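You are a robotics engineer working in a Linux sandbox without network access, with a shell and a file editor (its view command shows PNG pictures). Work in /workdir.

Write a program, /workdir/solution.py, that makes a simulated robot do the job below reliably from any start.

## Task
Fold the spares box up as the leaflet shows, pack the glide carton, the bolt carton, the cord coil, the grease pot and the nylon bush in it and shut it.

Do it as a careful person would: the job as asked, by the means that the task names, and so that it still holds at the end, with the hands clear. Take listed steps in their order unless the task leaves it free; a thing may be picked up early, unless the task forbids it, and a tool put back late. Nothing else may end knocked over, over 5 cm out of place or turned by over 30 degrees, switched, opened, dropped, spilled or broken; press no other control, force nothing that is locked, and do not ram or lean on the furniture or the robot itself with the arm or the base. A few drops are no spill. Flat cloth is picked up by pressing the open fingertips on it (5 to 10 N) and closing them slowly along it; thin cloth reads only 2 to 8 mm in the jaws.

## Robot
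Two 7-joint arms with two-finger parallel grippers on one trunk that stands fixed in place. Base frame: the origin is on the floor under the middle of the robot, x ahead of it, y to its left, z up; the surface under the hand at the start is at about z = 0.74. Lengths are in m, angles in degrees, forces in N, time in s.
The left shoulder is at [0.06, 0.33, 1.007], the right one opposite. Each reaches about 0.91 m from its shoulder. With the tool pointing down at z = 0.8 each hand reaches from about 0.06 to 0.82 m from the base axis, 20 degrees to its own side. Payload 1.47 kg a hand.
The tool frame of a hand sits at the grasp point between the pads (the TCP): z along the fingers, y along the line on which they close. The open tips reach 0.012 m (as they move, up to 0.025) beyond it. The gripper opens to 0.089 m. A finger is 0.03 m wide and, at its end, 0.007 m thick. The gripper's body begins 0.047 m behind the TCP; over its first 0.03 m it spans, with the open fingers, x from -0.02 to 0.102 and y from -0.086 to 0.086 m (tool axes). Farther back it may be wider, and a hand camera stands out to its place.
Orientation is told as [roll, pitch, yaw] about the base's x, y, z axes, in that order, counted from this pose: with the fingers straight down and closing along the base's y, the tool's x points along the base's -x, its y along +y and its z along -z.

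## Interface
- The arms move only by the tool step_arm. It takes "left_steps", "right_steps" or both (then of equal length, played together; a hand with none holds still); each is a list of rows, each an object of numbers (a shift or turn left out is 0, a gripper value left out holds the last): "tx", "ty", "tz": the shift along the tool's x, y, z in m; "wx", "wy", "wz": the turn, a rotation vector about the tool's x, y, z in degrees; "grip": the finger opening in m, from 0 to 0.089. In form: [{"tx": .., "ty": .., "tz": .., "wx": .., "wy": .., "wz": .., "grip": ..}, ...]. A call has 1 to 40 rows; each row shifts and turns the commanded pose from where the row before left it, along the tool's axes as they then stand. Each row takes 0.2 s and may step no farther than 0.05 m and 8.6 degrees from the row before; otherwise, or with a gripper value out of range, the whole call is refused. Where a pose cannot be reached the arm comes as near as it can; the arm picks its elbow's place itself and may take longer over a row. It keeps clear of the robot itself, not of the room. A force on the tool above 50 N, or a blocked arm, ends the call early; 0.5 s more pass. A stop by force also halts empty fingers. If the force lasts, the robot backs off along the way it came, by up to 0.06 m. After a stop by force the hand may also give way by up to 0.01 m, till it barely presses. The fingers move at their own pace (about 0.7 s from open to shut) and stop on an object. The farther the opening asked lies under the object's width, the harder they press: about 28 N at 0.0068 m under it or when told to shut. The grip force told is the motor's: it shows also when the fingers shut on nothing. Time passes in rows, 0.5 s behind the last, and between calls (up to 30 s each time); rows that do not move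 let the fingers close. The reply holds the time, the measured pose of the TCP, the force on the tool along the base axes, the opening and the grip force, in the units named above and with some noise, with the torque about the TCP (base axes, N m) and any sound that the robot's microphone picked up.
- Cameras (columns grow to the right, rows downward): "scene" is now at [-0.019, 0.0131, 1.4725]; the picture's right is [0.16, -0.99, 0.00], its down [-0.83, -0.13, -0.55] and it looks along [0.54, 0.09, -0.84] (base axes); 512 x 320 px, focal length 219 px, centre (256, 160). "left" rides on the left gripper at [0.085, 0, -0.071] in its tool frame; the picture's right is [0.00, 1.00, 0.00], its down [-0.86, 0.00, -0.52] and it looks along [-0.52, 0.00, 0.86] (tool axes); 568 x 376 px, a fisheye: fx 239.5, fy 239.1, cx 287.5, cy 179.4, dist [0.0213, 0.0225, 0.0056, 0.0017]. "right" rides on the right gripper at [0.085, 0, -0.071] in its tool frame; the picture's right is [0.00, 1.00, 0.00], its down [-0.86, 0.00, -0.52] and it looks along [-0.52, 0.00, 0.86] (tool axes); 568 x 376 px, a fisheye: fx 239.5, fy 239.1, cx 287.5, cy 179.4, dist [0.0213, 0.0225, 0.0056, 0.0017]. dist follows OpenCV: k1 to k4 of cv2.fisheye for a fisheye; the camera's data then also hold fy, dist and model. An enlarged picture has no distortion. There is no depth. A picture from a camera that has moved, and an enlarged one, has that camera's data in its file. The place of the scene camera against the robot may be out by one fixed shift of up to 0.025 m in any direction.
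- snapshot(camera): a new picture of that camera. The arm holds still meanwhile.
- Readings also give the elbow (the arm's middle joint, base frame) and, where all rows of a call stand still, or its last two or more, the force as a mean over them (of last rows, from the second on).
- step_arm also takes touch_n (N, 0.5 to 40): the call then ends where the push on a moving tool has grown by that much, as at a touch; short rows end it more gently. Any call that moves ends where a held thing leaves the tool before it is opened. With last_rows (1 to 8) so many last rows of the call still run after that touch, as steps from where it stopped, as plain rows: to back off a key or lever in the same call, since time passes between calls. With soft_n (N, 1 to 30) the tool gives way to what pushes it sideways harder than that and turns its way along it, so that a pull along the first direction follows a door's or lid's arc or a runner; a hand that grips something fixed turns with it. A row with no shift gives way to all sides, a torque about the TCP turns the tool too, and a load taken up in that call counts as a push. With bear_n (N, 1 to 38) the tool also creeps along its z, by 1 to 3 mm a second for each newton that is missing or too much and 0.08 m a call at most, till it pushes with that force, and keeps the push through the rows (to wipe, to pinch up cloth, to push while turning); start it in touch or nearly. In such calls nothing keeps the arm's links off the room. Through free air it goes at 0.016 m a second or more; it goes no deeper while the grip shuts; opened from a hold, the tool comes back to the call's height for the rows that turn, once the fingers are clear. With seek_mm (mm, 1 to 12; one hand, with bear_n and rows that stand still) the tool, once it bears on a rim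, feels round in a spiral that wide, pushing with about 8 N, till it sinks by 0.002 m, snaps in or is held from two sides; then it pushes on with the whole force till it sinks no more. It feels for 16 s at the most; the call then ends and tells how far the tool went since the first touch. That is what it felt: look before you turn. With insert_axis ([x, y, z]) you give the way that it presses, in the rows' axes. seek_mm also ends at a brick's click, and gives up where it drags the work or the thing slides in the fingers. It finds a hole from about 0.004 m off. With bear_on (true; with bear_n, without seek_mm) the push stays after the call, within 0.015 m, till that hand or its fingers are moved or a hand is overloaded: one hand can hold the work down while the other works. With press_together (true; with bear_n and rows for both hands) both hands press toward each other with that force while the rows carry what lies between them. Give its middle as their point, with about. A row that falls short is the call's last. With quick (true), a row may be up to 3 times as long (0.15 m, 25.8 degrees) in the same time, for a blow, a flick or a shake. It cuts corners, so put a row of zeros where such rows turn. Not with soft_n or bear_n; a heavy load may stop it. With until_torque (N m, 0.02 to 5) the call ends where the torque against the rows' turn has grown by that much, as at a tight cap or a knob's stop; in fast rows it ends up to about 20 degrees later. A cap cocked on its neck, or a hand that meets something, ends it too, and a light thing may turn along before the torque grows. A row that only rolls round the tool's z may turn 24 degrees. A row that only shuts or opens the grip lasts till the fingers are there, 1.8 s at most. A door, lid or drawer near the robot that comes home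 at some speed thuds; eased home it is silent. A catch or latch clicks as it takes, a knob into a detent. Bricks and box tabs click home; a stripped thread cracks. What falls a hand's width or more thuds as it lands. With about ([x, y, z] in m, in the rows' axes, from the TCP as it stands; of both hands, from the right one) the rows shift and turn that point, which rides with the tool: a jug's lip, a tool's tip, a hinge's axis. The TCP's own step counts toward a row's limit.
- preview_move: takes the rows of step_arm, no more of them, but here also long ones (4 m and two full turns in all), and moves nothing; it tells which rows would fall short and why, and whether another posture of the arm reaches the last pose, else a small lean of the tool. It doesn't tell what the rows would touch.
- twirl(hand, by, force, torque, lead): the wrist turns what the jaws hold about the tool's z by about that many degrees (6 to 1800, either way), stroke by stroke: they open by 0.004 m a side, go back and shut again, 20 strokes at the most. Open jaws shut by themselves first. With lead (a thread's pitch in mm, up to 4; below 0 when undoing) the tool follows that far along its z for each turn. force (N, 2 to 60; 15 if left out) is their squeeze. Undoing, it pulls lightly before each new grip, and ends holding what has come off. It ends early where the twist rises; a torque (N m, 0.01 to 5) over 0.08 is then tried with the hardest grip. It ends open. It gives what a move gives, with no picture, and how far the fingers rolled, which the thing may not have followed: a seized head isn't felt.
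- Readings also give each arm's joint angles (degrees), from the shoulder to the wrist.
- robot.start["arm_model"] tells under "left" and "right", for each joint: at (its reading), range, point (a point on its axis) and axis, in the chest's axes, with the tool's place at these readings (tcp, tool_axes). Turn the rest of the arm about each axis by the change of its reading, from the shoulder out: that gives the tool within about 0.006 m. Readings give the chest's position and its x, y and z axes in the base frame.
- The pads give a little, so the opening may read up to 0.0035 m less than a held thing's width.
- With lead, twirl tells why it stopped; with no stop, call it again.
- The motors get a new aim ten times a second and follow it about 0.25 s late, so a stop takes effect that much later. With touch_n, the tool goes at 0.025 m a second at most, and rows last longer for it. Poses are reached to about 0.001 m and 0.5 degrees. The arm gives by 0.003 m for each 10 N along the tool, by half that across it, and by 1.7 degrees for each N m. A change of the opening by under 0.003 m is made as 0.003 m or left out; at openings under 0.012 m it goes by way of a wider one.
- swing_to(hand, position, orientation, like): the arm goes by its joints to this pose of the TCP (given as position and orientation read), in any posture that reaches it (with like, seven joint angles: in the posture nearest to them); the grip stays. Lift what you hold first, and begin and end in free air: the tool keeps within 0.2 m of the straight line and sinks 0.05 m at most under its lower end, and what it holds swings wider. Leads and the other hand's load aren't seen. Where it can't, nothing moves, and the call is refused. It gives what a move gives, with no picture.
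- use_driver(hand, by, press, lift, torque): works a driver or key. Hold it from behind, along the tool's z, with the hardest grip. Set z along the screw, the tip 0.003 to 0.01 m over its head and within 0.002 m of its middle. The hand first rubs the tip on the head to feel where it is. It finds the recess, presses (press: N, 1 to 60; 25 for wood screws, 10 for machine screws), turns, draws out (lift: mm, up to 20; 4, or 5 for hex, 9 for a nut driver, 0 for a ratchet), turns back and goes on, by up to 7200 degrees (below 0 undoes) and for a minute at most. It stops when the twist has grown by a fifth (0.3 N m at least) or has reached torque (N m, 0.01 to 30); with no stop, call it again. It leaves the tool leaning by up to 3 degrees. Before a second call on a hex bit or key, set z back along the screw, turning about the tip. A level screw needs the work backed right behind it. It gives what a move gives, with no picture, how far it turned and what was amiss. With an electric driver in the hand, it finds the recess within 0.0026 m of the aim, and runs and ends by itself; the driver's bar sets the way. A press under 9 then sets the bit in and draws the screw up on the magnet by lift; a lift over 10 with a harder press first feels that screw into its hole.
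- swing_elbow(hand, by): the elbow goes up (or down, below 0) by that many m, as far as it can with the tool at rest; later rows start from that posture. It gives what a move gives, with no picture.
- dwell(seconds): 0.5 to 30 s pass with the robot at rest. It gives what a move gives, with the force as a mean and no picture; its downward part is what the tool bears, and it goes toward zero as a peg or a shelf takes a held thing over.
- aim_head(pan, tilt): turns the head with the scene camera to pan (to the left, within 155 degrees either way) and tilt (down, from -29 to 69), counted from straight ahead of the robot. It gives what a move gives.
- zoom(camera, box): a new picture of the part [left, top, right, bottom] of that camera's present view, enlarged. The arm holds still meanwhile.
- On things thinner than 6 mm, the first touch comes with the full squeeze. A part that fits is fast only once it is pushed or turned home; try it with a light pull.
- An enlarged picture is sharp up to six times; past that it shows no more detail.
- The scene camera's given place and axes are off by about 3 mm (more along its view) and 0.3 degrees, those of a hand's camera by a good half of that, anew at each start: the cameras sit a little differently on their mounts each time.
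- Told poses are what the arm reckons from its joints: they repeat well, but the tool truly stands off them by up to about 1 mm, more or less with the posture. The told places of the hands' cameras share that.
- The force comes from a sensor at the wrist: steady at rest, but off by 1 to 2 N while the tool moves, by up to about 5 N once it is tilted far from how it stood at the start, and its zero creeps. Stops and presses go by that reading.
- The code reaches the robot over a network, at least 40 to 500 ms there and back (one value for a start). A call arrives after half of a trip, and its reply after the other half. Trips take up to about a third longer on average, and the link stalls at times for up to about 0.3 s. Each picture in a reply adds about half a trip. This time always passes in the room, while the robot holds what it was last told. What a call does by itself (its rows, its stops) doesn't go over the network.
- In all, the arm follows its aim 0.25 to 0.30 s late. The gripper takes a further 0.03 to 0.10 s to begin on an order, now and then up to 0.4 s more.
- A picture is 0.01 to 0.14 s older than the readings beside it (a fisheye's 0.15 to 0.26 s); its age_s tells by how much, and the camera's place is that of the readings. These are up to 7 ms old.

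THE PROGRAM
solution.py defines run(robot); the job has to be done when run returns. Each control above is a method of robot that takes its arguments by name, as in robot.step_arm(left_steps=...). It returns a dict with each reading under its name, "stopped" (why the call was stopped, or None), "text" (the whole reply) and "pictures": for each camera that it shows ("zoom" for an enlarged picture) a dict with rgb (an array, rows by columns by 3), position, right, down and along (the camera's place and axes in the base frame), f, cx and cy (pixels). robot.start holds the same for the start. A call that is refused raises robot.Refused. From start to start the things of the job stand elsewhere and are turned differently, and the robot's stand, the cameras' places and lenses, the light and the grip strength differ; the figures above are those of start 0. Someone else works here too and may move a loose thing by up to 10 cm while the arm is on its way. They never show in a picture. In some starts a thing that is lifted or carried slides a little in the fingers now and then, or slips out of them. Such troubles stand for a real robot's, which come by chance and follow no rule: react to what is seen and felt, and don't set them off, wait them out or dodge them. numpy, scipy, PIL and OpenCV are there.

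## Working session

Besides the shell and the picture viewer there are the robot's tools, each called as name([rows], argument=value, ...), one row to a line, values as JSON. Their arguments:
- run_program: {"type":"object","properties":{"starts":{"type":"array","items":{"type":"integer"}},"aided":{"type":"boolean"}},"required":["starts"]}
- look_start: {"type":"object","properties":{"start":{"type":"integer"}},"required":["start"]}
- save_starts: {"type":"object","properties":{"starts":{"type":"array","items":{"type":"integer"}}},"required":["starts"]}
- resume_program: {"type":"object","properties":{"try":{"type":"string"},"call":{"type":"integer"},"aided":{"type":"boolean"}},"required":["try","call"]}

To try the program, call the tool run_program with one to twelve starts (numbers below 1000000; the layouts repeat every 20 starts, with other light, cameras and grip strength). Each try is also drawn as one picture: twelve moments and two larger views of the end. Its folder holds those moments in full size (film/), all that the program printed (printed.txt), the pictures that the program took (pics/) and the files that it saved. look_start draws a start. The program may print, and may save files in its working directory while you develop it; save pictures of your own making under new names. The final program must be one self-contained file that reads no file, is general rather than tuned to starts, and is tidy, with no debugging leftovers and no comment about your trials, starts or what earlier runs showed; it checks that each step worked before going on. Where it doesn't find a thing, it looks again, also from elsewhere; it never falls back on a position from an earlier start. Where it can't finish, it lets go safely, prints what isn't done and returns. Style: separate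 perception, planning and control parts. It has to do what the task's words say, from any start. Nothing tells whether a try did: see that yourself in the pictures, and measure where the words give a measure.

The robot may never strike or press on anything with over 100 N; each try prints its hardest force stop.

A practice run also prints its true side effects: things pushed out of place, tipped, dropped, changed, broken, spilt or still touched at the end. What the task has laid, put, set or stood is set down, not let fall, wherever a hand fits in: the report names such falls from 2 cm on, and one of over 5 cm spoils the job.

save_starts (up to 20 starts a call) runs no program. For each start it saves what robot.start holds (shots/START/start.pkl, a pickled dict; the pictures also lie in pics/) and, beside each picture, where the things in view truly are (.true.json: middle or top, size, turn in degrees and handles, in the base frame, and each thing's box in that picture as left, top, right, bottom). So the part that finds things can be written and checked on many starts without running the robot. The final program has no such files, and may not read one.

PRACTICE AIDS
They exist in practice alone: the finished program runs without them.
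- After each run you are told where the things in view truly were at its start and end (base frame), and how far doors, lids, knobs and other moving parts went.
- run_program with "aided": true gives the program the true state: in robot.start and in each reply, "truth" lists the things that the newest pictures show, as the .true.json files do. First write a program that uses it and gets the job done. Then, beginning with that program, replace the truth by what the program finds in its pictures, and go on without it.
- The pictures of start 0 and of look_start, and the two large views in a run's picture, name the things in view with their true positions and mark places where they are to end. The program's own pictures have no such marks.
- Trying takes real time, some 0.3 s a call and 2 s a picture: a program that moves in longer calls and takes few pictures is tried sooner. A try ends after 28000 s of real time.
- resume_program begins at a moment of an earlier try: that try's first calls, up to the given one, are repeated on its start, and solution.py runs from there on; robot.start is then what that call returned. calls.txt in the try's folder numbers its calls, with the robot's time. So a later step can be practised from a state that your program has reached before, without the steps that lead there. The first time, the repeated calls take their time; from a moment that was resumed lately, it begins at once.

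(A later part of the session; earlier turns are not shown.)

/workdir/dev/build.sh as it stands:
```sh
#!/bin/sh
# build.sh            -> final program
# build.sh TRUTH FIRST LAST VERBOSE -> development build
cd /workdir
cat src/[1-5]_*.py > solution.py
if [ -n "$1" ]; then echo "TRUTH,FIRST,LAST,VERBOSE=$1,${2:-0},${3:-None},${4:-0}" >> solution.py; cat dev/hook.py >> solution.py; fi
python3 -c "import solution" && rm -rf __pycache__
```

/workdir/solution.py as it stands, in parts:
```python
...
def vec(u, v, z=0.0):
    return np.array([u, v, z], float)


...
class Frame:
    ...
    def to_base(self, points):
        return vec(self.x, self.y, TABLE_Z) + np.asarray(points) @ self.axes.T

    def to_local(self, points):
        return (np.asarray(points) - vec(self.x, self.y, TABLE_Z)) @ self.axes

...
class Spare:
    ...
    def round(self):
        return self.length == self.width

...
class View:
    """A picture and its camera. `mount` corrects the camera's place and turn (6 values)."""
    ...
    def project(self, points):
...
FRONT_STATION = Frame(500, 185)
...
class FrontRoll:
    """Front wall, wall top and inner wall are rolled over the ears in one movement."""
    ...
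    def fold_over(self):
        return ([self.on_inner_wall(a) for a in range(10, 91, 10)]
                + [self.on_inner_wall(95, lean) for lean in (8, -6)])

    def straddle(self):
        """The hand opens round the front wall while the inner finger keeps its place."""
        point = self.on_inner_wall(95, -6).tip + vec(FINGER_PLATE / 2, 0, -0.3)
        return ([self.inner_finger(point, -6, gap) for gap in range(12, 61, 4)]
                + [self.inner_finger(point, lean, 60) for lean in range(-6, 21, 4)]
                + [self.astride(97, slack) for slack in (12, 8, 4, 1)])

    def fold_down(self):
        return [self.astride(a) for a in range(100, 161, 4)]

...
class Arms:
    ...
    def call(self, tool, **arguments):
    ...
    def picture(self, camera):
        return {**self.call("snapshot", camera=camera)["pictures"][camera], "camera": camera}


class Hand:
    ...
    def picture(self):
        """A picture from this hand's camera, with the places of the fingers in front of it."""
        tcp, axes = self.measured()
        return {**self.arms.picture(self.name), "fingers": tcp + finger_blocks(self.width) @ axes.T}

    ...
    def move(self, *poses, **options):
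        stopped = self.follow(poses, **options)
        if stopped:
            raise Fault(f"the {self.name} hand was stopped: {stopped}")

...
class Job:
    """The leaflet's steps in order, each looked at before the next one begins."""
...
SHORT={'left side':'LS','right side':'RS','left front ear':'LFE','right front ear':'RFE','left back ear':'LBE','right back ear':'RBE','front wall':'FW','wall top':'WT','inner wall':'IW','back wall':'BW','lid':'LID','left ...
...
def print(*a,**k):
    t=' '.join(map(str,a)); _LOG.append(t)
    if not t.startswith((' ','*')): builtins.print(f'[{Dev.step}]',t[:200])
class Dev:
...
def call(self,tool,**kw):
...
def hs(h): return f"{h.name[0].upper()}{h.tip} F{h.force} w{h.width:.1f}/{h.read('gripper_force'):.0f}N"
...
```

View /workdir/dev/m.png

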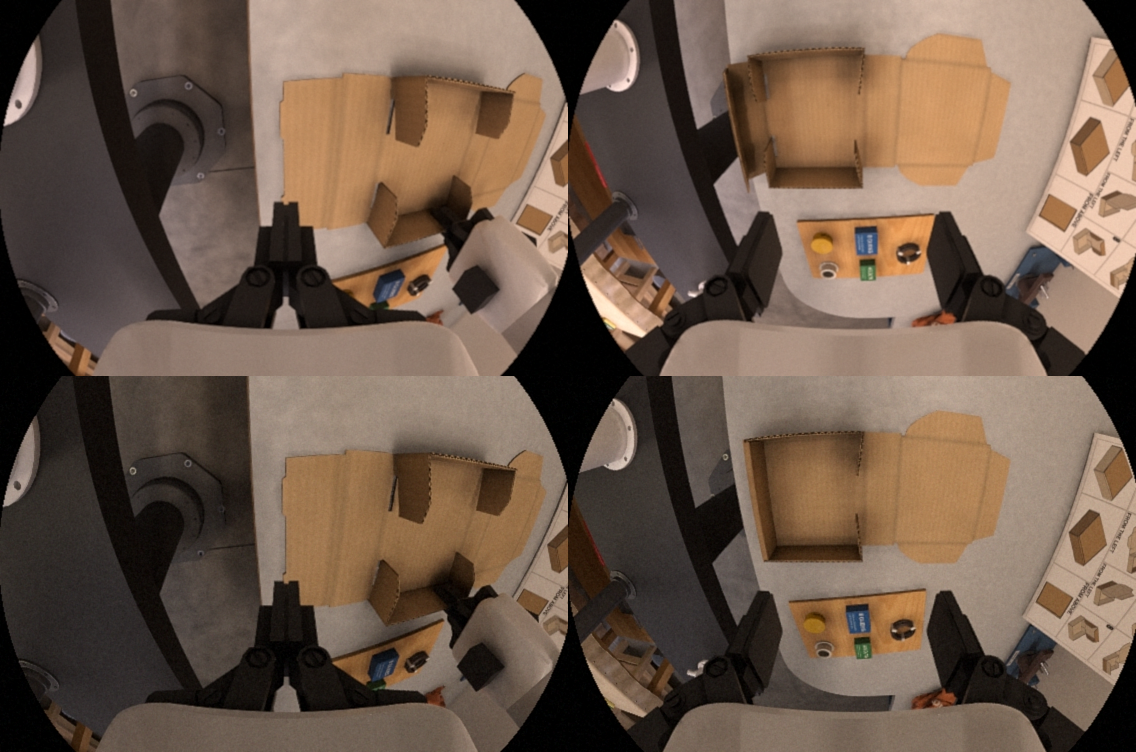

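```bash
cd /workdir && cat > dev/probe1.py <<'E'

def run(robot):
    job=Dev.job=Job(robot); a=job.arms; a.frame=FRONT_STATION; L,R=job.left,job.right; L.gap=R.gap=0; roll=FrontRoll(); ims=[]
    def look(tag):
        p=a.call('zoom',camera='scene',box=BOX)['pictures']['zoom']['rgb']; q=a.picture('left')['rgb']; r=a.picture('right')['rgb']
        T=Dev.T; b=T['spares box']
        print('>',tag,hs(L),{SHORT[k]:round(T['spares box '+k]['now']) for k in SHORT if 'spares box '+k in T and abs(T['spares box '+k]['now'])>1},FRONT_STATION.to_local(np.array(b['centre'])*1000),b['yaw'],b['tilt'])
        ims.append(np.hstack([cv2.resize(p,(500,376)),q[:,60:510],r[:,60:510]]))
    a.call('aim_head',pan=20,tilt=57); p=a.picture('scene'); x,y=View(p).project(FRONT_STATION.to_base(vec(-50,0,30))); BOX=[float(x-44),float(y-33),float(x+44),float(y+33)]
    L.move(*roll.fold_over(), step=4, settle=2); look('over')
    L.move(*roll.straddle(), settle=2); look('straddle')
    D=roll.fold_down()
    L.move(*D[:6], step=4, settle=2); look('down1')
    L.move(*D[6:], step=4, settle=2); look('down2')
    cv2.imwrite('probe.png',np.vstack(ims)[...,::-1])
E
sh dev/build.sh 0 0 None 0; cat dev/probe1.py >> solution.py
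```

```text
(no output)
```

resume_program(try="051_start10", call=149, aided=true)

```text
start 10: the program ran to its end; ended at 508 s after 18 calls; force stops 0; side effects: spares box inner is still touched; spares box right side is still touched; picture: runs/052_start10/film.png
truly, at the start (base frame, m): spares box middle [0.514, 0.196, 0.741], turned -92.0 degrees; glide carton middle [0.501, -0.052, 0.759], turned -87.0 degrees; spares box inside top [0.516, 0.196, 0.743], turned -92.0 degrees; bolt carton middle [0.506, -0.145, 0.759], turned -87.0 degrees; cord coil middle [0.589, -0.092, 0.758], turned -87.0 degrees; grease pot middle [0.416, -0.057, 0.759], turned -87.0 degrees; nylon bush middle [0.421, -0.147, 0.759], turned -87.0 degrees; spares box front wall middle [0.416, 0.199, 0.741], turned to -0.0 degrees (shut 90.0, open 0.0); spares box wall top middle [0.389, 0.2, 0.741], turned to -0.0 degrees (shut 90.0, open 0.0); spares box inner wall middle [0.362, 0.201, 0.741], turned to 0.0 degrees (shut 90.0, open 0.0); spares box right front ear middle [0.411, 0.089, 0.741], turned to -0.0 degrees (shut 90.0, open 0.0); spares box left front ear middle [0.418, 0.31, 0.741], turned to -0.0 degrees (shut 90.0, open 0.0); spares board middle [0.504, -0.097, 0.744], turned -87.0 degrees; spares box right side middle [0.511, 0.086, 0.741], turned to 0.0 degrees (shut 90.0, open 0.0); spares box left side middle [0.517, 0.307, 0.741], turned to 0.0 degrees (shut 90.0, open 0.0); spares box back wall middle [0.613, 0.193, 0.741], turned to -0.0 degrees (shut 90.0, open 0.0)
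truly, at the end (base frame, m): spares box middle [0.499, 0.186, 0.741], turned -90.0 degrees; glide carton middle [0.501, -0.052, 0.759], turned -87.0 degrees; spares box inside top [0.501, 0.186, 0.743], turned -90.0 degrees; bolt carton middle [0.506, -0.145, 0.759], turned -87.0 degrees; cord coil middle [0.589, -0.092, 0.758], turned -87.0 degrees; grease pot middle [0.416, -0.057, 0.759], turned -87.0 degrees; nylon bush middle [0.421, -0.147, 0.759], turned -87.0 degrees; spares box inner wall middle [0.42, 0.186, 0.789], turned to 33.0 degrees (shut 90.0, open 0.0); spares box right back ear middle [0.565, 0.126, 0.765], turned to 101.0 degrees (shut 90.0, open 0.0); spares box front wall middle [0.409, 0.186, 0.759], turned to 48.0 degrees (shut 90.0, open 0.0); spares box right side middle [0.5, 0.099, 0.766], turned to 90.1 degrees (shut 90.0, open 0.0); spares box left front ear middle [0.432, 0.245, 0.768], turned to 96.6 degrees (shut 90.0, open 0.0); spares box wall top middle [0.395, 0.186, 0.78], turned to 83.2 degrees (shut 90.0, open 0.0); spares box right front ear middle [0.432, 0.128, 0.765], turned to 95.5 degrees (shut 90.0, open 0.0); spares box left side middle [0.499, 0.274, 0.766], turned to 85.6 degrees (shut 90.0, open 0.0); spares box back wall middle [0.598, 0.186, 0.741], turned to 0.0 degrees (shut 90.0, open 0.0)
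truly, parts that move: spares box front wall turns from 90 (shut) to 0 (open) degrees: -0 at the start, -0 to 90.9 on the way, 48 at the end; spares box wall top turns from 90 (shut) to 0 (open) degrees: -0 at the start, -0 to 83.2 on the way, 83.2 at the end; spares box inner wall turns from 90 (shut) to 0 (open) degrees: 0 at the start, 0 to 37 on the way, 33 at the end; spares box right front ear turns from 90 (shut) to 0 (open) degrees: -0 at the start, -0 to 162.1 on the way, 95.5 at the end; spares box left front ear turns from 90 (shut) to 0 (open) degrees: -0 at the start, -0 to 162.6 on the way, 96.6 at the end; spares box right side turns from 90 (shut) to 0 (open) degrees: 0 at the start, 0 to 131.5 on the way, 90.1 at the end; spares box left side turns from 90 (shut) to 0 (open) degrees: 0 at the start, 0 to 133.2 on the way, 85.6 at the end; spares box back wall turns from 90 (shut) to 0 (open) degrees: -0 at the start, -0.1 to 5.6 on the way, 0 at the end
[] > over L[-32.3  19.6  51.1] F[-0.1 -0.3  3.2] w0.0/22N {'LS': 85, 'RS': 90, 'LFE': 99, 'RFE': 100, 'RBE': 101, 'FW': 91, 'WT': 58, 'IW': 37} [2. 0. 1.] -91.0 0
[] > straddle L[-51.3  19.7  39.1] F[-1.   1.   4.1] w51.1/4N {'LS': 80, 'RS': 90, 'LFE': 93, 'RFE': 96, 'RBE': 101, 'FW': 70, 'WT': 63, 'IW': 26} [-1.  1.  1.] -90.0 0
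[] > down1 L[-53.   19.6  29.2] F[-0.1  1.2  5.9] w45.5/4N {'LS': 80, 'RS': 90, 'LFE': 95, 'RFE': 96, 'RBE': 101, 'FW': 61, 'WT': 72, 'IW': 31} [-1.  1.  1.] -90.0 0
[] > down2 L[-62.   19.3  20.9] F[ 0.2 -0.1  3.9] w34.8/15N {'LS': 86, 'RS': 90, 'LFE': 97, 'RFE': 96, 'RBE': 101, 'FW': 48, 'WT': 83, 'IW': 33} [-1.  1.  1.] -90.0 0
```

```bash
cd /workdir && wc -l src/*.py && cat src/3_planning.py
```

```text
  244 src/1_model.py
  432 src/2_perception.py
  395 src/3_planning.py
  246 src/4_control.py
  416 src/5_job.py
 1733 total
# ======================================================================================
# Planning: poses and paths of the fingertips in the box's frame
# ======================================================================================

# Where the box is slid for each part of the work, so that both arms reach it.
SIDES_STATION = Frame(460, 180)
FRONT_STATION = Frame(500, 185)
LID_STATION = Frame(420, 185)

TOOL_DOWN = np.diag([-1.0, 1.0, -1.0])
# The corners of two shut fingers, in the tool's axes from their tip.
SHUT_CORNERS = np.array(
    [(x, y, 0) for x in (-FINGER_HALF_WIDTH, FINGER_HALF_WIDTH)
     for y in (-FINGER_PLATE, FINGER_PLATE)]
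    + [(x, y, -8) for x in (-8, 8) for y in (-FINGER_BACK, FINGER_BACK)])


@dataclass(frozen=True)
class Pose:
    """The point between the fingertips, the hand's yaw and lean, and its opening.

    At yaw 0 the fingers close along v. The hand's top leans toward +u and +v.
    """

    tip: np.ndarray
    yaw: float
    lean_u: float = 0.0
    lean_v: float = 0.0
    gap: float = 0.0

    @property
    def axes(self):
        return turn(U, -self.lean_v) @ turn(V, self.lean_u) @ turn(Z, self.yaw) @ TOOL_DOWN

    @property
    def tcp(self):
        return self.tip - self.axes[:, 2] * finger_reach(self.gap)

    def shifted(self, shift):
        return replace(self, tip=self.tip + shift)

    def at_height(self, z):
        return replace(self, tip=vec(*self.tip[:2], z))

    def opened(self, gap):
        return replace(self, gap=gap)

    def by_pad(self, side, inset=0.0):
        """Moved so that the pad of the finger on that side ends where the tip was."""
        closing = self.axes[:, 1]
        return self.shifted(-closing * np.sign(closing @ side) * (self.gap / 2 + inset))

    def touching(self, normal):
        """Moved so that shut fingers just touch the plane through the tip."""
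        return self.shifted(-normal * (SHUT_CORNERS @ self.axes.T @ normal).min())

    def pitched(self, degrees, about_u):
        """Carried along with a box whose front rises by that angle about a line along v."""
        pivot = vec(about_u, 0)
        return replace(self, tip=pivot + turn(V, degrees) @ (self.tip - pivot),
                       lean_u=self.lean_u + degrees)


def between(start, end, step, twist):
    """Poses that lead from start to end in steps of that length and angle at the most."""
    angles = np.array([[p.yaw, p.lean_u, p.lean_v] for p in (start, end)])
    count = int(np.ceil(max(1, np.linalg.norm(end.tcp - start.tcp) / step,
                            np.linalg.norm(angles[1] - angles[0]) / twist)))
    poses = []
    for share in np.arange(1, count + 1) / count:
        pose = Pose(np.zeros(3), *(angles[0] + share * (angles[1] - angles[0])), end.gap)
        poses.append(pose.shifted(start.tcp + share * (end.tcp - start.tcp) - pose.tcp))
    return poses


def park_pose(side):
    return Pose(vec(0, side * 250, 210), side * 180, gap=40)


def survey_pose(box, loose):
    """From here the left hand's camera sees the whole box, and no loose wing edge-on."""
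    if box.angles["lid"] > 45:
        return Pose(vec(0, 120, 200), 270, gap=80)
    side = RIGHT if wing_panel(LEFT) in loose else LEFT
    return Pose(vec(150 if box.reared else 60, side * 10, 250), 180 + side * 90, gap=80)


def calibration_poses(side):
    """Views of the flat blank from several sides."""
    if side == LEFT:
        return [Pose(vec(40, 0, 250), yaw, gap=80) for yaw in (90, 180, 270)]
    return [Pose(vec(20, -140, 170), yaw, gap=80) for yaw in (-180, -250)]


def floor_holder(side):
    return Pose(vec(0, side * 16), side * 180, lean_v=side * 22)


def wall_grip(side, u, yaw, z=13):
    """Fingers astride a side wall."""
    return Pose(vec(u, side * 89, z), yaw, gap=40)


@dataclass(frozen=True)
class Fold:
    """A panel that one hand raises off the table while the other holds the card down.

    Card springs back, so it is bent on to `over` and kept there for `hold` seconds;
    it must then rest at `least` or more. The arm rides up as it presses on the panel's
    edge, which `dip` makes up for.
    """

    panel: str
    side: int
    yaw: float
    hinge: np.ndarray
    length: float
    over: float
    hold: float
    least: float
    holder: Pose
    dip: float = 0.5

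    @property
    def out(self):
        return PANELS[self.panel].out

    def pad(self, reach, z, gap=40, lean=6):
        """The outer finger's pad ends that far out from the hinge and at that height."""
        tip = self.hinge + self.out * reach + Z * z
        return Pose(tip, self.yaw, *(lean * self.out[:2]), gap).by_pad(self.out)

    def behind(self, angle):
        """The outer finger's pad on the back of the panel at that angle."""
        radius = self.length - 8
        return self.pad(radius * cos(angle) + CARD / 2 * sin(angle),
                        radius * sin(angle) + CARD / 2 * (1 - cos(angle)),
                        gap=np.interp(angle, [20, 70], [44, 22]),
                        lean=np.interp(angle, [90, 134, 150], [4, 15, 20]))

    def edge_arc(self, start):
        """The pad, pressed on the cut edge, takes it up far enough to leave a set."""
        return [start.shifted(self.length * (Z * sin(a) - self.out * (1 - cos(a))))
                for a in range(2, 41, 2)]

    def astride(self, angle):
        """Open fingers round the edge of the panel at that angle."""
        return self.pad(self.length * cos(angle) + 8, max(3, 30 * sin(angle - 20)), 44)

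    def bend(self, start):
        under = [self.pad(self.length - 3, 3, 44)] if start < 20 else []
        angles = [*np.arange(max(start, 15), self.over, 5), self.over]
        return under + [self.behind(a) for a in angles]

    def unbend(self):
        angles = np.arange(self.over - 10, self.over / 2 - 5, -10)
        return ([self.behind(a) for a in angles]
                + [self.pad(self.length, z, 36) for z in (45, 100)])


def side_fold(side):
    return Fold(side_panel(side), side, side * 180, vec(0, side * 86.5), 47.5,
                over=134, hold=30, least=68, holder=floor_holder(-side))


def wing_fold(side):
    """A wing has to lean inward, or it lands on the side wall."""
    holder = Pose(vec(195, -side * 30), -side * 270, lean_v=-side * 15)
    return Fold(wing_panel(side), side, side * 180, vec(200, side * 82), 40.5,
                over=161, hold=10, least=88, holder=holder)


def flap_fold():
    """The flap is left well short of square: its spring is what keeps the lid shut."""
    return Fold("lid flap", LEFT, 270, vec(260, 22), 40, over=105, hold=5, least=45,
                holder=Pose(vec(180, -45), -180, lean_v=-22), dip=2.5)


@dataclass(frozen=True)
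class EarFold:
    """The inner finger sweeps an ear in and pinches it against its side wall."""

    side: int
    end: int
    radius = 33
    hold = 5
    least = 80

    @property
    def panel(self):
        return ear_panel(self.side, self.end)

    def pad(self, along, inward, gap, z=22):
        tip = vec(self.end * (71 + along + FINGER_HALF_WIDTH), self.side * (86.5 - inward), z)
        return Pose(tip, self.side * 180, gap=gap).by_pad(-self.side * V)

    def approach(self):
        return [self.pad(self.radius - 3, inward, 60) for inward in (-36, -12)]

    def sweep(self):
        return [self.pad(self.radius * cos(a), self.radius * sin(a) - 8 * max(cos(a), 0), 60)
                for a in range(0, 121, 10)]

    def pinch(self):
        over = 160 if self.end == FRONT else 164
        poses = []
        for angle in np.linspace(125, over, 6):
            inward = self.radius * sin(angle) + 1.5
            gap = max(12.5, inward + CARD / 2 + 0.4 * (over - angle))
            poses.append(self.pad(self.radius * cos(angle), inward, gap))
        return poses

    def leave(self):
        return [self.pad(self.radius * cos(angle), self.radius + 2, self.radius + 5, z)
                for angle, z in ((150, 22), (120, 22), (120, 100))]


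class FrontRoll:
    """Front wall, wall top and inner wall are rolled over the ears in one movement."""

    v = 20
    outer_face = -75.4
    chain = 99.5

    def shut(self, u, z, lean):
        return Pose(vec(u, self.v, z), 270, -lean)

    def under_end(self, angle, clear=0):
        """Shut fingers under the end of the three panels, raised as one to that angle."""
        lean = np.interp(angle, [30, 80], [12, 20])
        back = np.interp(angle, [12, 30, 60, 90], [12, 10.7, 10.7, 15]) + clear
        u = -74 - self.chain * cos(angle) + 18 * sin(lean) - back * cos(lean)
        z = CARD / 2 + self.chain * sin(angle) - 18 * cos(lean) - back * sin(lean)
        return self.shut(u, max(4, z), lean)

    def inner_wall(self, angle, radius):
        """A point of the inner wall's back, and its normal, that far over from upright."""
        hinge = vec(np.interp(angle, [0, 90], [-74, -67]), self.v, 49.4)
        normal = vec(-cos(angle), 0, sin(angle))
        return hinge + radius * vec(sin(angle), 0, cos(angle)) + CARD / 2 * normal, normal

    def on_inner_wall(self, angle, lean=20):
        point, normal = self.inner_wall(angle, np.interp(angle, [0, 90], [34, 32]))
        return Pose(point, 270, -lean).touching(normal)

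    def inner_finger(self, point, lean, gap):
        return Pose(point, 270, -lean, gap=gap).by_pad(U, FINGER_PLATE / 2)

    def astride(self, angle, slack=1):
        """The inner finger on the inner wall, the outer one on the front wall."""
        lean = np.interp(angle, [110, 165], [20, 0])
        point = self.inner_wall(angle, np.interp(angle, [95, 180], [36, 31]))[0]
        point = point + FINGER_PLATE / 2 * vec(cos(lean), 0, sin(lean))
        gap = (point[0] - self.outer_face) / cos(lean) - FINGER_PLATE / 2 + slack
        return self.inner_finger(point, lean, max(gap, 9))

    def squeeze(self, span, z, gap=None):
        return Pose(vec(self.outer_face + span / 2, self.v, z), 270,
                    gap=span if gap is None else gap)

    def raise_wall(self):
        return [self.under_end(a) for a in range(12, 91, 3)]

    def fold_over(self):
        return ([self.on_inner_wall(a) for a in range(10, 91, 10)]
                + [self.on_inner_wall(95, lean) for lean in (8, -6)])

    def straddle(self):
        """The hand opens round the front wall while the inner finger keeps its place."""
        point = self.on_inner_wall(95, -6).tip + vec(FINGER_PLATE / 2, 0, -0.3)
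        return ([self.inner_finger(point, -6, gap) for gap in range(12, 61, 4)]
                + [self.inner_finger(point, lean, 60) for lean in range(-6, 21, 4)]
                + [self.astride(97, slack) for slack in (12, 8, 4, 1)])

    def fold_down(self):
        return [self.astride(a) for a in range(100, 161, 4)]

    def push_tabs(self):
        """The tabs scrape along the floor, so they are pushed from low down."""
        spans = [34] + [span for span in (28, 24, 21, 18, 15) for _ in range(3)]
        return [self.squeeze(30, 17)] + [self.squeeze(span, 9) for span in spans]

    def on_wall_top(self):
        return Pose(vec(-67, self.v, 58), 180)


def wing_hook(angle):
    """Shut fingers from the left under the lid, raised with the back wall to that angle."""
    lean = np.interp(angle, [10, 50], [35, 50])
    depth = np.interp(angle, [10, 50, 90], [14, 22, 27])
    edge = vec(74 + 126 * cos(angle) + CARD / 2 * sin(angle), 122.5,
               126 * sin(angle) + CARD / 2 * (1 - cos(angle)))
    tip = (edge + depth * vec(0, -sin(lean), -cos(lean))
           - FINGER_HALF_WIDTH * vec(0, -cos(lean), sin(lean))
           + U * np.interp(angle, [0, 60, 90], [FINGER_PLATE, 7, FINGER_BACK]))
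    return Pose(tip, 270, lean_v=lean)


def inside_lid(angle):
    """Shut fingers on the inside of the open lid at that angle from the table."""
    normal = vec(-sin(angle), 0, cos(angle))
    point = vec(74 + 100 * cos(angle), 0, 100 * sin(angle)) + CARD * normal
    return Pose(point, 270).touching(normal)


def on_reared_tray(angle):
    """Shut fingers on the wall top of a tray that stands at that angle."""
    return Pose(vec(74 - 144 * cos(angle), 0, 144 * sin(angle))
                + 50.8 * vec(sin(angle), 0, cos(angle)), 180)


def behind_lid(angle):
    """Shut fingers behind the flap's hinge, with lid and back wall at that angle."""
    return Pose(vec(91 + 186 * cos(angle), 0, 186 * sin(angle) - 20.6), 180, lean_v=25)


def on_lid(ajar):
    """Shut fingers on the outside of a lid that is that far from shut."""
    radius = np.interp(ajar, [25, 45, 90], [55, 95, 115])
    normal = vec(sin(ajar), 0, cos(ajar))
    point = vec(74 - radius * cos(ajar), 0, 49.4 + radius * sin(ajar)) + 0.4 * normal
    return Pose(point, 180, lean_v=25).touching(normal)


def corner_holder():
    """On the front right corner, leaning out of the lid's way."""
    return Pose(vec(-74, -70, 51), 0, -25, -25)


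def before_flap(u, z):
    """Shut fingers whose side meets the flap's edge at that place."""
    return Pose(vec(u - FINGER_HALF_WIDTH, 0, z + 2.4), 0, lean_v=-24)


GRIP_HEIGHT = 9
# Heights of the fingertips: a held spare passes just over the others, or over a wall.
OVER_SPARES = BOARD + SPARE_HEIGHT + GRIP_HEIGHT + 8
OVER_WALL = 68
# Between them, the right hand's looks at these places cover all that it reaches.
LOOKOUTS = (Frame(480, -100), Frame(420, 120), Frame(640, -150), Frame(460, -320))


def lookout_pose(place, frame):
    """The camera looks down on that place from beyond it."""
    return Pose(frame.to_local(place.to_base(vec(40, 0, 200))), -180, gap=80)


def slot_yaw(spare):
    """Round spares go in gripped along u, cartons along v: there the fingers have room."""
    return -90 if spare.round else -180


def slot_pose(spare):
    return Pose(vec(*spare.slot, CARD + GRIP_HEIGHT), slot_yaw(spare))


def at_slot(spare, sighting, frame):
    offset = frame.to_local(sighting.frame.to_base(np.zeros(3)))[:2] - spare.slot
    return np.linalg.norm(offset) < 10


def pick_pose(spare, seen, frame):
    """Open fingers round a spare; a round one is taken where its neighbours leave room."""
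    def local(sighting, points):
        return frame.to_local(sighting.frame.to_base(points + sighting.base * Z))

    def room(yaw):
        fingers = centre + np.array(
            [(x, side * (spare.length / 2 + 14), 0)
             for x in (-12, 0, 12) for side in (LEFT, RIGHT)]) @ turn(Z, yaw).T
        gaps = [np.linalg.norm((fingers[:, None] - outline)[..., :2], axis=2).min()
                for outline in neighbours]
        return min(gaps + [20]) - 0.02 * abs(yaw - slot_yaw(spare))

    centre = local(seen[spare], np.zeros(3))
    neighbours = [rim(134, 172, False)] + [
        local(sighting, other.outline) for other, sighting in seen.items() if other != spare]
    if spare.round:
        yaw = max(range(-180, 0, 15), key=room)
    else:
        yaw = -180 + wrap(seen[spare].frame.heading - frame.heading + 90, 180)
    return Pose(centre + Z * GRIP_HEIGHT, yaw, gap=spare.length + 14)


def carry_path(start, end):
    """A low way for a held spare, rising only where it is near the box's right wall."""
    def gate(pose, z):
        return replace(end, tip=vec(pose.tip[0], -130, z))

    path = [start.at_height(OVER_SPARES if start.tip[1] < -130 else OVER_WALL)]
    if start.tip[1] < -130 < end.tip[1]:
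        path += [gate(end, OVER_SPARES), gate(end, OVER_WALL)]
    return [pose.opened(start.gap) for pose in path + [end.at_height(path[-1].tip[2])]]
```

```bash
cd /workdir && cat src/5_job.py
```

```text
# ======================================================================================
# The job
# ======================================================================================

TRIES = 4
HEAD_VIEWS = ((12, 57), (35, 50), (-15, 45))


class Job:
    """The leaflet's steps in order, each looked at before the next one begins."""

    def __init__(self, robot):
        self.arms = Arms(robot)
        self.left, self.right = self.arms[LEFT], self.arms[RIGHT]
        self.eye = Eye()
        self.box = Box(WORKPLACE)
        self.front_locked = False
        self.just_doubted = False

    def steps(self):
        """What is to be done, as (words, function, arguments)."""
        steps = [("find the blank", self.find_blank, ())]
        steps += [(f"fold up the {side_panel(side)}", self.fold, (side_fold(side), SIDES_STATION))
                  for side in (LEFT, RIGHT)]
        steps += [(f"fold in the {SIDE_NAMES[side]} ears", self.fold_ears, (side,))
                  for side in (RIGHT, LEFT)]
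        steps += [("roll and lock the front wall", self.roll_front, ()),
                  ("fold up the back wall", self.fold_back_wall, ()),
                  ("lay the lid on the table", self.set_reared, (True,))]
        steps += [(f"fold the {fold.panel}", self.fold, (fold, LID_STATION))
                  for fold in (flap_fold(), wing_fold(LEFT), wing_fold(RIGHT))]
        steps += [("set the tray down again", self.set_reared, (False,)),
                  ("pack the spares", self.pack, ()),
                  ("shut the lid", self.shut, ())]
        return steps

    def do(self):
        steps = self.steps()
        for index, (_, step, arguments) in enumerate(steps):
            try:
                step(*arguments)
            except Exception as fault:
                print(f"Stopped: {fault}.")
                print("Not done: " + "; ".join(words for words, _, _ in steps[index:]) + ".")
                break
        else:
            print("The box is folded, packed and shut.")
        self.let_go()

    # ---- looking ---------------------------------------------------------------------

    def adopt(self, box):
        self.box = box
        self.arms.frame = box.frame

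    def expect(self, angles):
        self.box = self.box.folded(angles)

    def search(self, view):
        """Look for the box with the head turned to (pan, tilt), the hands out of the way."""
        self.left.park()
        self.right.park()
        self.arms.call("aim_head", pan=view[0], tilt=view[1])
        self.adopt(self.eye.search(self.arms.picture("scene"), self.box))

    def find_blank(self):
        """Find the blank, and learn from it how the hands' cameras are mounted."""
        for view in HEAD_VIEWS:
            self.search(view)
            if self.calibrate(self.left, play=15):
                self.survey()
                self.left.park()
                self.calibrate(self.right, play=1)
                return self.right.park()
        raise Fault("the blank is not to be seen")

    def calibrate(self, hand, play):
        pictures = []
        for pose in calibration_poses(hand.side):
            with suppress(Fault):
                hand.fly(pose)
            pictures.append(hand.picture())
        return self.eye.calibrate(pictures, self.box, play)

    def survey(self, loose=(), before=None):
        """Look at the whole box. It may be as expected, or still as it was before."""
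        self.right.park()
        for view in (None, *HEAD_VIEWS):
            if view:
                self.search(view)
            guesses = [self.box]
            if before and (before.angles, before.reared) != (self.box.angles, self.box.reared):
                guesses.append(replace(before, frame=self.box.frame))
            self.left.fly(survey_pose(self.box, loose))
            box = self.eye.box(self.left.picture(), guesses, loose)
            if box:
                return self.adopt(box)
        raise Fault("the box is not to be seen")

    def confirm(self, hand):
        """A last look from where the hand is. After an alarm the fresh survey is trusted."""
        self.just_doubted = not self.just_doubted and self.eye.moved(hand.picture(), self.box)
        if self.just_doubted:
            raise Fault("the box seems to have been moved")

    def ensure(self, done, attempt, station, loose=()):
        """Bring the box to the station and try until the step is seen to be done."""
        for _ in range(TRIES):
            if done():
                return
            before = self.box
            try:
                self.bring(station)
                attempt()
            except Fault as fault:
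                print(f"Trying again: {fault}.")
                self.let_go()
            self.survey(loose, before)
        if not done():
            raise Fault(f"still not done after {TRIES} tries")

    def let_go(self):
        """Open what is gripped and take both hands up and away, as far as they will go."""
        for hand in (self.right, self.left):
            try:
                hand.sync()
                if hand.gripping:
                    hand.grip(min(hand.width + 16, 89))
                hand.park()
            except Fault as fault:
                print(f"While letting go: {fault}.")

    # ---- moving the box --------------------------------------------------------------

    def bring(self, station):
        """A standing wall is a handle; a flat blank is only dragged into reach."""
        flat = self.box.angles["left side"] < 60
        tolerance = (120, 180) if flat else (15, 5)
        for _ in range(TRIES):
            if station is None or self.box.reared or self.box.frame.near(station, *tolerance):
                return
            if flat:
                self.left.hold(Pose(vec(30, 0), 270, gap=50), 14)
                self.left.slide(replace(station, heading=self.box.frame.heading))
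                self.left.lift_off()
            else:
                self.left.pinch(wall_grip(LEFT, 0, 180, z=24))
                self.left.slide(station)
                self.left.unpinch()
            self.adopt(replace(self.box, frame=self.arms.frame))
            self.survey()
        if not self.box.frame.near(station, *tolerance):
            raise Fault("the box does not follow the hand")

    # ---- folding ---------------------------------------------------------------------

    def hold_and_hover(self, holder, hold, newton, hover):
        """One hand holds the card down, the other hovers. The left one goes first."""
        worker = self.arms[-holder.side]
        if worker is self.left:
            worker.fly(hover)
        holder.hold(hold, newton)
        if worker is self.right:
            worker.fly(hover)
        self.confirm(worker)

    def fold(self, fold, station):
        self.ensure(lambda: self.box.angles[fold.panel] >= fold.least,
                    lambda: self.raise_panel(fold), station, [fold.panel])

    def raise_panel(self, fold):
        worker, holder = self.arms[fold.side], self.arms[-fold.side]
        angle = self.box.angles[fold.panel]
        self.hold_and_hover(holder, fold.holder, 26, fold.astride(angle).at_height(100))
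        if angle < 8:
            self.lift_edge(worker, fold)
        worker.move(fold.astride(angle), step=10, touch_n=GUARD)
        worker.move(*fold.bend(angle), step=4, settle=2)
        self.arms.wait(fold.hold)
        worker.move(*fold.unbend())
        holder.lift_off()

    def lift_edge(self, hand, fold):
        """No finger fits under a flat panel: friction on its cut edge lifts it."""
        hand.move(fold.pad(fold.length + 7, 7), settle=3)
        hand.tare()
        hand.move(fold.pad(fold.length + 7, 2), settle=3)
        if not hand.push(-Z, 2, stiffness=3, stride=1, tries=9):
            raise Fault("the fingertip does not find the table")
        hand.shift(-12 * fold.out - fold.dip * Z, step=2, settle=2)
        hand.push(-fold.out, 11, stiffness=1.8, stride=5, tries=5)
        hand.move(*fold.edge_arc(hand.pose), settle=2)
        slipped = hand.force @ fold.out < 3
        hand.shift(26 * fold.out, step=5, settle=1)
        hand.sync()
        if slipped:
            raise Fault(f"the edge of the {fold.panel} slipped off the finger")

    def fold_ears(self, side):
        ears = [EarFold(side, end) for end in (FRONT, BACK)]

        def unfolded():
            return [ear for ear in ears if self.box.angles[ear.panel] < ear.least]

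        self.ensure(lambda: not unfolded(), lambda: self.sweep_ears(unfolded()),
                    SIDES_STATION, [ear.panel for ear in ears])

    def sweep_ears(self, ears):
        worker, holder = self.arms[ears[0].side], self.arms[-ears[0].side]
        self.hold_and_hover(holder, floor_holder(holder.side), 20,
                            ears[0].approach()[0].at_height(100))
        for ear in ears:
            worker.travel(worker.pose.shifted(V * ear.side * 20),
                          ear.approach()[0].at_height(100))
            worker.move(*ear.approach(), step=15)
            worker.move(*ear.sweep(), step=6)
            worker.move(*ear.pinch(), step=3, settle=3)
            self.arms.wait(ear.hold)
            worker.move(*ear.leave(), step=10)
        holder.lift_off()

    def roll_front(self):
        self.ensure(lambda: self.front_locked and self.box.angles["front wall"] > 75,
                    self.roll_and_lock, SIDES_STATION, ["front wall"])

    def roll_and_lock(self):
        roll, left, right = FrontRoll(), self.left, self.right
        left.park()
        right.pinch(wall_grip(RIGHT, 42, -180))
        right.slide(FRONT_STATION)
        self.adopt(replace(self.box, frame=FRONT_STATION))
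        left.fly(roll.under_end(12, clear=14).at_height(100))
        self.confirm(left)
        grip = right.pose
        right.move(grip.pitched(5.5, 74), twist=1, settle=2)
        left.move(roll.under_end(12, clear=14), step=20)
        left.move(roll.under_end(12), step=3, settle=2)
        right.move(grip.shifted(-2.5 * Z), twist=1, settle=2)
        left.move(*roll.raise_wall(), step=6, settle=2)
        left.move(*roll.fold_over(), step=4, settle=2)
        left.move(*roll.straddle(), settle=2)
        left.move(*roll.fold_down(), step=4, settle=2)
        self.lock_tabs(roll)
        self.expect(dict.fromkeys(LOCKED_PANELS, 90.0))
        left.park()
        right.shift(2.5 * Z)
        right.slide(LID_STATION)
        right.unpinch()
        self.adopt(replace(self.box, frame=LID_STATION))

    def lock_tabs(self, roll):
        """Squeeze the double wall shut, then press its top until the tabs click home."""
        left, clicks = self.left, self.arms.clicks
        left.move(*roll.push_tabs(), step=3, settle=2)
        left.move(roll.squeeze(14, 9, gap=0), settle=3)
        left.move(roll.squeeze(12, 15, gap=0), step=1, settle=3)
        left.move(roll.squeeze(12, 9, gap=0), step=1, settle=3)
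        thickness = left.width
        left.move(roll.squeeze(14, 12, gap=36), settle=3)
        left.move(left.pose.at_height(85))
        left.travel(roll.on_wall_top().at_height(85))
        left.move(roll.on_wall_top(), settle=2)
        left.push(-Z, 26, stiffness=3, stride=4, tries=8)
        left.shift(40 * Z, step=10)
        self.front_locked = thickness < 12 and self.arms.clicks > clicks

    def fold_back_wall(self):
        self.ensure(lambda: self.box.angles["back wall"] >= 28, self.raise_back_wall,
                    LID_STATION, ["back wall"])

    def raise_back_wall(self):
        """The right hand tips the box so that the left one gets under the lid."""
        left, right = self.left, self.right
        beside = wing_hook(16).shifted(30 * V)
        left.fly(beside.shifted(60 * Z))
        right.pinch(wall_grip(RIGHT, 0, 0))
        self.confirm(right)
        grip = right.pose
        left.move(beside)
        right.move(grip.pitched(-9, -74), twist=1, settle=2)
        left.move(wing_hook(16), step=6, settle=2)
        right.move(grip.shifted(-1.5 * Z), twist=1, settle=2)
        left.move(*[wing_hook(a) for a in [*range(16, 97, 4), 98]], step=10, settle=2)
        self.arms.wait(10)
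        left.move(*[wing_hook(a) for a in range(90, 29, -6)], step=10, settle=2)
        left.shift(50 * V)
        right.unpinch()

    def set_reared(self, reared):
        self.ensure(lambda: self.box.reared == reared, self.tip_over, None, ["back wall"])

    def tip_over(self):
        """Rock the box about the back wall's hinge, onto its lid or back onto its floor."""
        start = self.box.angles["back wall"] + 16
        pose = on_reared_tray if self.box.reared else inside_lid
        self.left.fly(pose(start).shifted(40 * Z), height=200)
        self.confirm(self.left)
        self.left.move(*[pose(a) for a in [*np.arange(start, 2, -3), 1]], step=7, settle=2)
        self.left.shift(100 * Z)
        self.box = replace(self.box, reared=not self.box.reared)

    # ---- packing ---------------------------------------------------------------------

    def pack(self):
        for _ in range(len(SPARES) + 2 * TRIES):
            self.bring(LID_STATION)
            self.left.park()
            spare, seen = self.next_spare()
            if not spare:
                return
            try:
                self.pack_spare(spare, seen)
            except Fault as fault:
                print(f"Trying again: {fault}.")
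                self.let_go()
                self.survey()
        raise Fault(f"the {spare.name} could not be packed")

    def spares_in(self, picture, centre, reach):
        seen = {spare: self.eye.spare(spare, picture, centre, reach, self.box) for spare in SPARES}
        return {spare: sighting for spare, sighting in seen.items() if sighting}

    def next_spare(self):
        """The first spare that is not in its slot, if any, and what is seen around it."""
        self.right.fly(Pose(vec(-45, -10, 130), -180, gap=80), height=130)
        inside = self.spares_in(self.right.picture(), self.box.frame, 80)
        for spare in SPARES:
            seen = inside if spare in inside else self.find(spare)
            if not at_slot(spare, seen[spare], self.box.frame):
                return spare, seen
        return None, inside

    def find(self, spare):
        """Where the spare is, and those around it."""
        for place in LOOKOUTS:
            self.right.fly(lookout_pose(place, self.box.frame))
            seen = self.spares_in(self.right.picture(), place, 220)
            if spare in seen:
                return seen
        raise Fault(f"the {spare.name} is not to be seen")

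    def take(self, spare, seen):
        """Come down on the spare, looking again on the way, and grip it."""
        right = self.right
        pick = pick_pose(spare, seen, self.box.frame)
        for height in (60, SPARE_HEIGHT - GRIP_HEIGHT + 8):
            right.travel(pick.shifted(height * Z))
            seen[spare] = self.eye.spare_again(spare, right.picture(), seen[spare])
            if not seen[spare]:
                raise Fault(f"the {spare.name} is not where it was")
            pick = pick_pose(spare, seen, self.box.frame)
        right.move(pick.shifted(height * Z))
        right.move(pick, step=3, touch_n=3)
        right.grip(spare.length - 7)
        if not right.gripping or abs(right.width - spare.length) > 4:
            raise Fault(f"the fingers have missed the {spare.name}")
        return pick

    def set_down(self, spare, pose):
        """Carry the spare to that pose, and let go once it is felt to stand."""
        right = self.right
        pose = pose.opened(right.gap)
        right.travel(*carry_path(right.pose, pose))
        if not right.gripping:
            raise Fault(f"the {spare.name} has slipped out")
        self.confirm(right)
        right.move(pose.shifted(30 * Z), step=10, touch_n=4)
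        right.follow([pose.shifted(6 * Z)], step=3, touch_n=3) or right.follow(
            [pose.shifted(-4 * Z)], step=1.5, touch_n=2)
        if right.tip[2] > pose.tip[2] + 10:
            raise Fault(f"something is in the way of the {spare.name}")
        right.grip(spare.length + 6)
        right.move(right.pose.at_height(OVER_WALL), step=10)

    def pack_spare(self, spare, seen):
        pick = self.take(spare, seen)
        try:
            self.set_down(spare, slot_pose(spare))
        except Fault:
            if self.right.gripping:
                self.set_down(spare, pick)
            raise

    # ---- shutting --------------------------------------------------------------------

    def shut(self):
        self.ensure(lambda: self.box.angles["lid"] > 82 and self.box.angles["back wall"] > 82,
                    self.tuck_lid, LID_STATION, ["back wall", "lid"])

    def tuck_lid(self):
        """The right hand holds the box against the lid's spring, then guides the flap in."""
        left, right = self.left, self.right
        start = self.box.angles["back wall"] - 4
        behind = behind_lid(start).shifted(19 * U)
        left.fly(behind.at_height(220), height=220)
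        right.hold(corner_holder(), 20)
        self.confirm(right)
        left.move(behind, *[behind_lid(a) for a in np.arange(start, 91, 3)], step=15)
        left.move(*[on_lid(a) for a in range(90, 44, -5)], step=10)
        left.move(*[on_lid(a) for a in range(43, 24, -2)], step=5, settle=2)
        right.shift(vec(-3, -3, 10), step=3, settle=1)
        right.sync()
        right.travel(right.pose.shifted(vec(-50, 0, 4)), before_flap(-120, 64))
        right.move(before_flap(-90, 66), step=10)
        right.move(*[before_flap(u, z) for u, z in ((-82, 60), (-74, 55), (-66, 53.5), (-60, 54))],
                   step=3, settle=2)
        left.move(*[on_lid(a) for a in (20, 15, 11)], step=2, settle=2)
        right.shift(vec(-25, 0, 2), step=5)
        left.move(on_lid(6), on_lid(2), step=2, settle=2)
        left.shift(30 * Z, step=3)
        right.shift(vec(-10, -60, 60))
        self.expect(dict.fromkeys(PANELS.keys() - {"floor"}, 90.0))


def run(robot):
    Job(robot).do()
```

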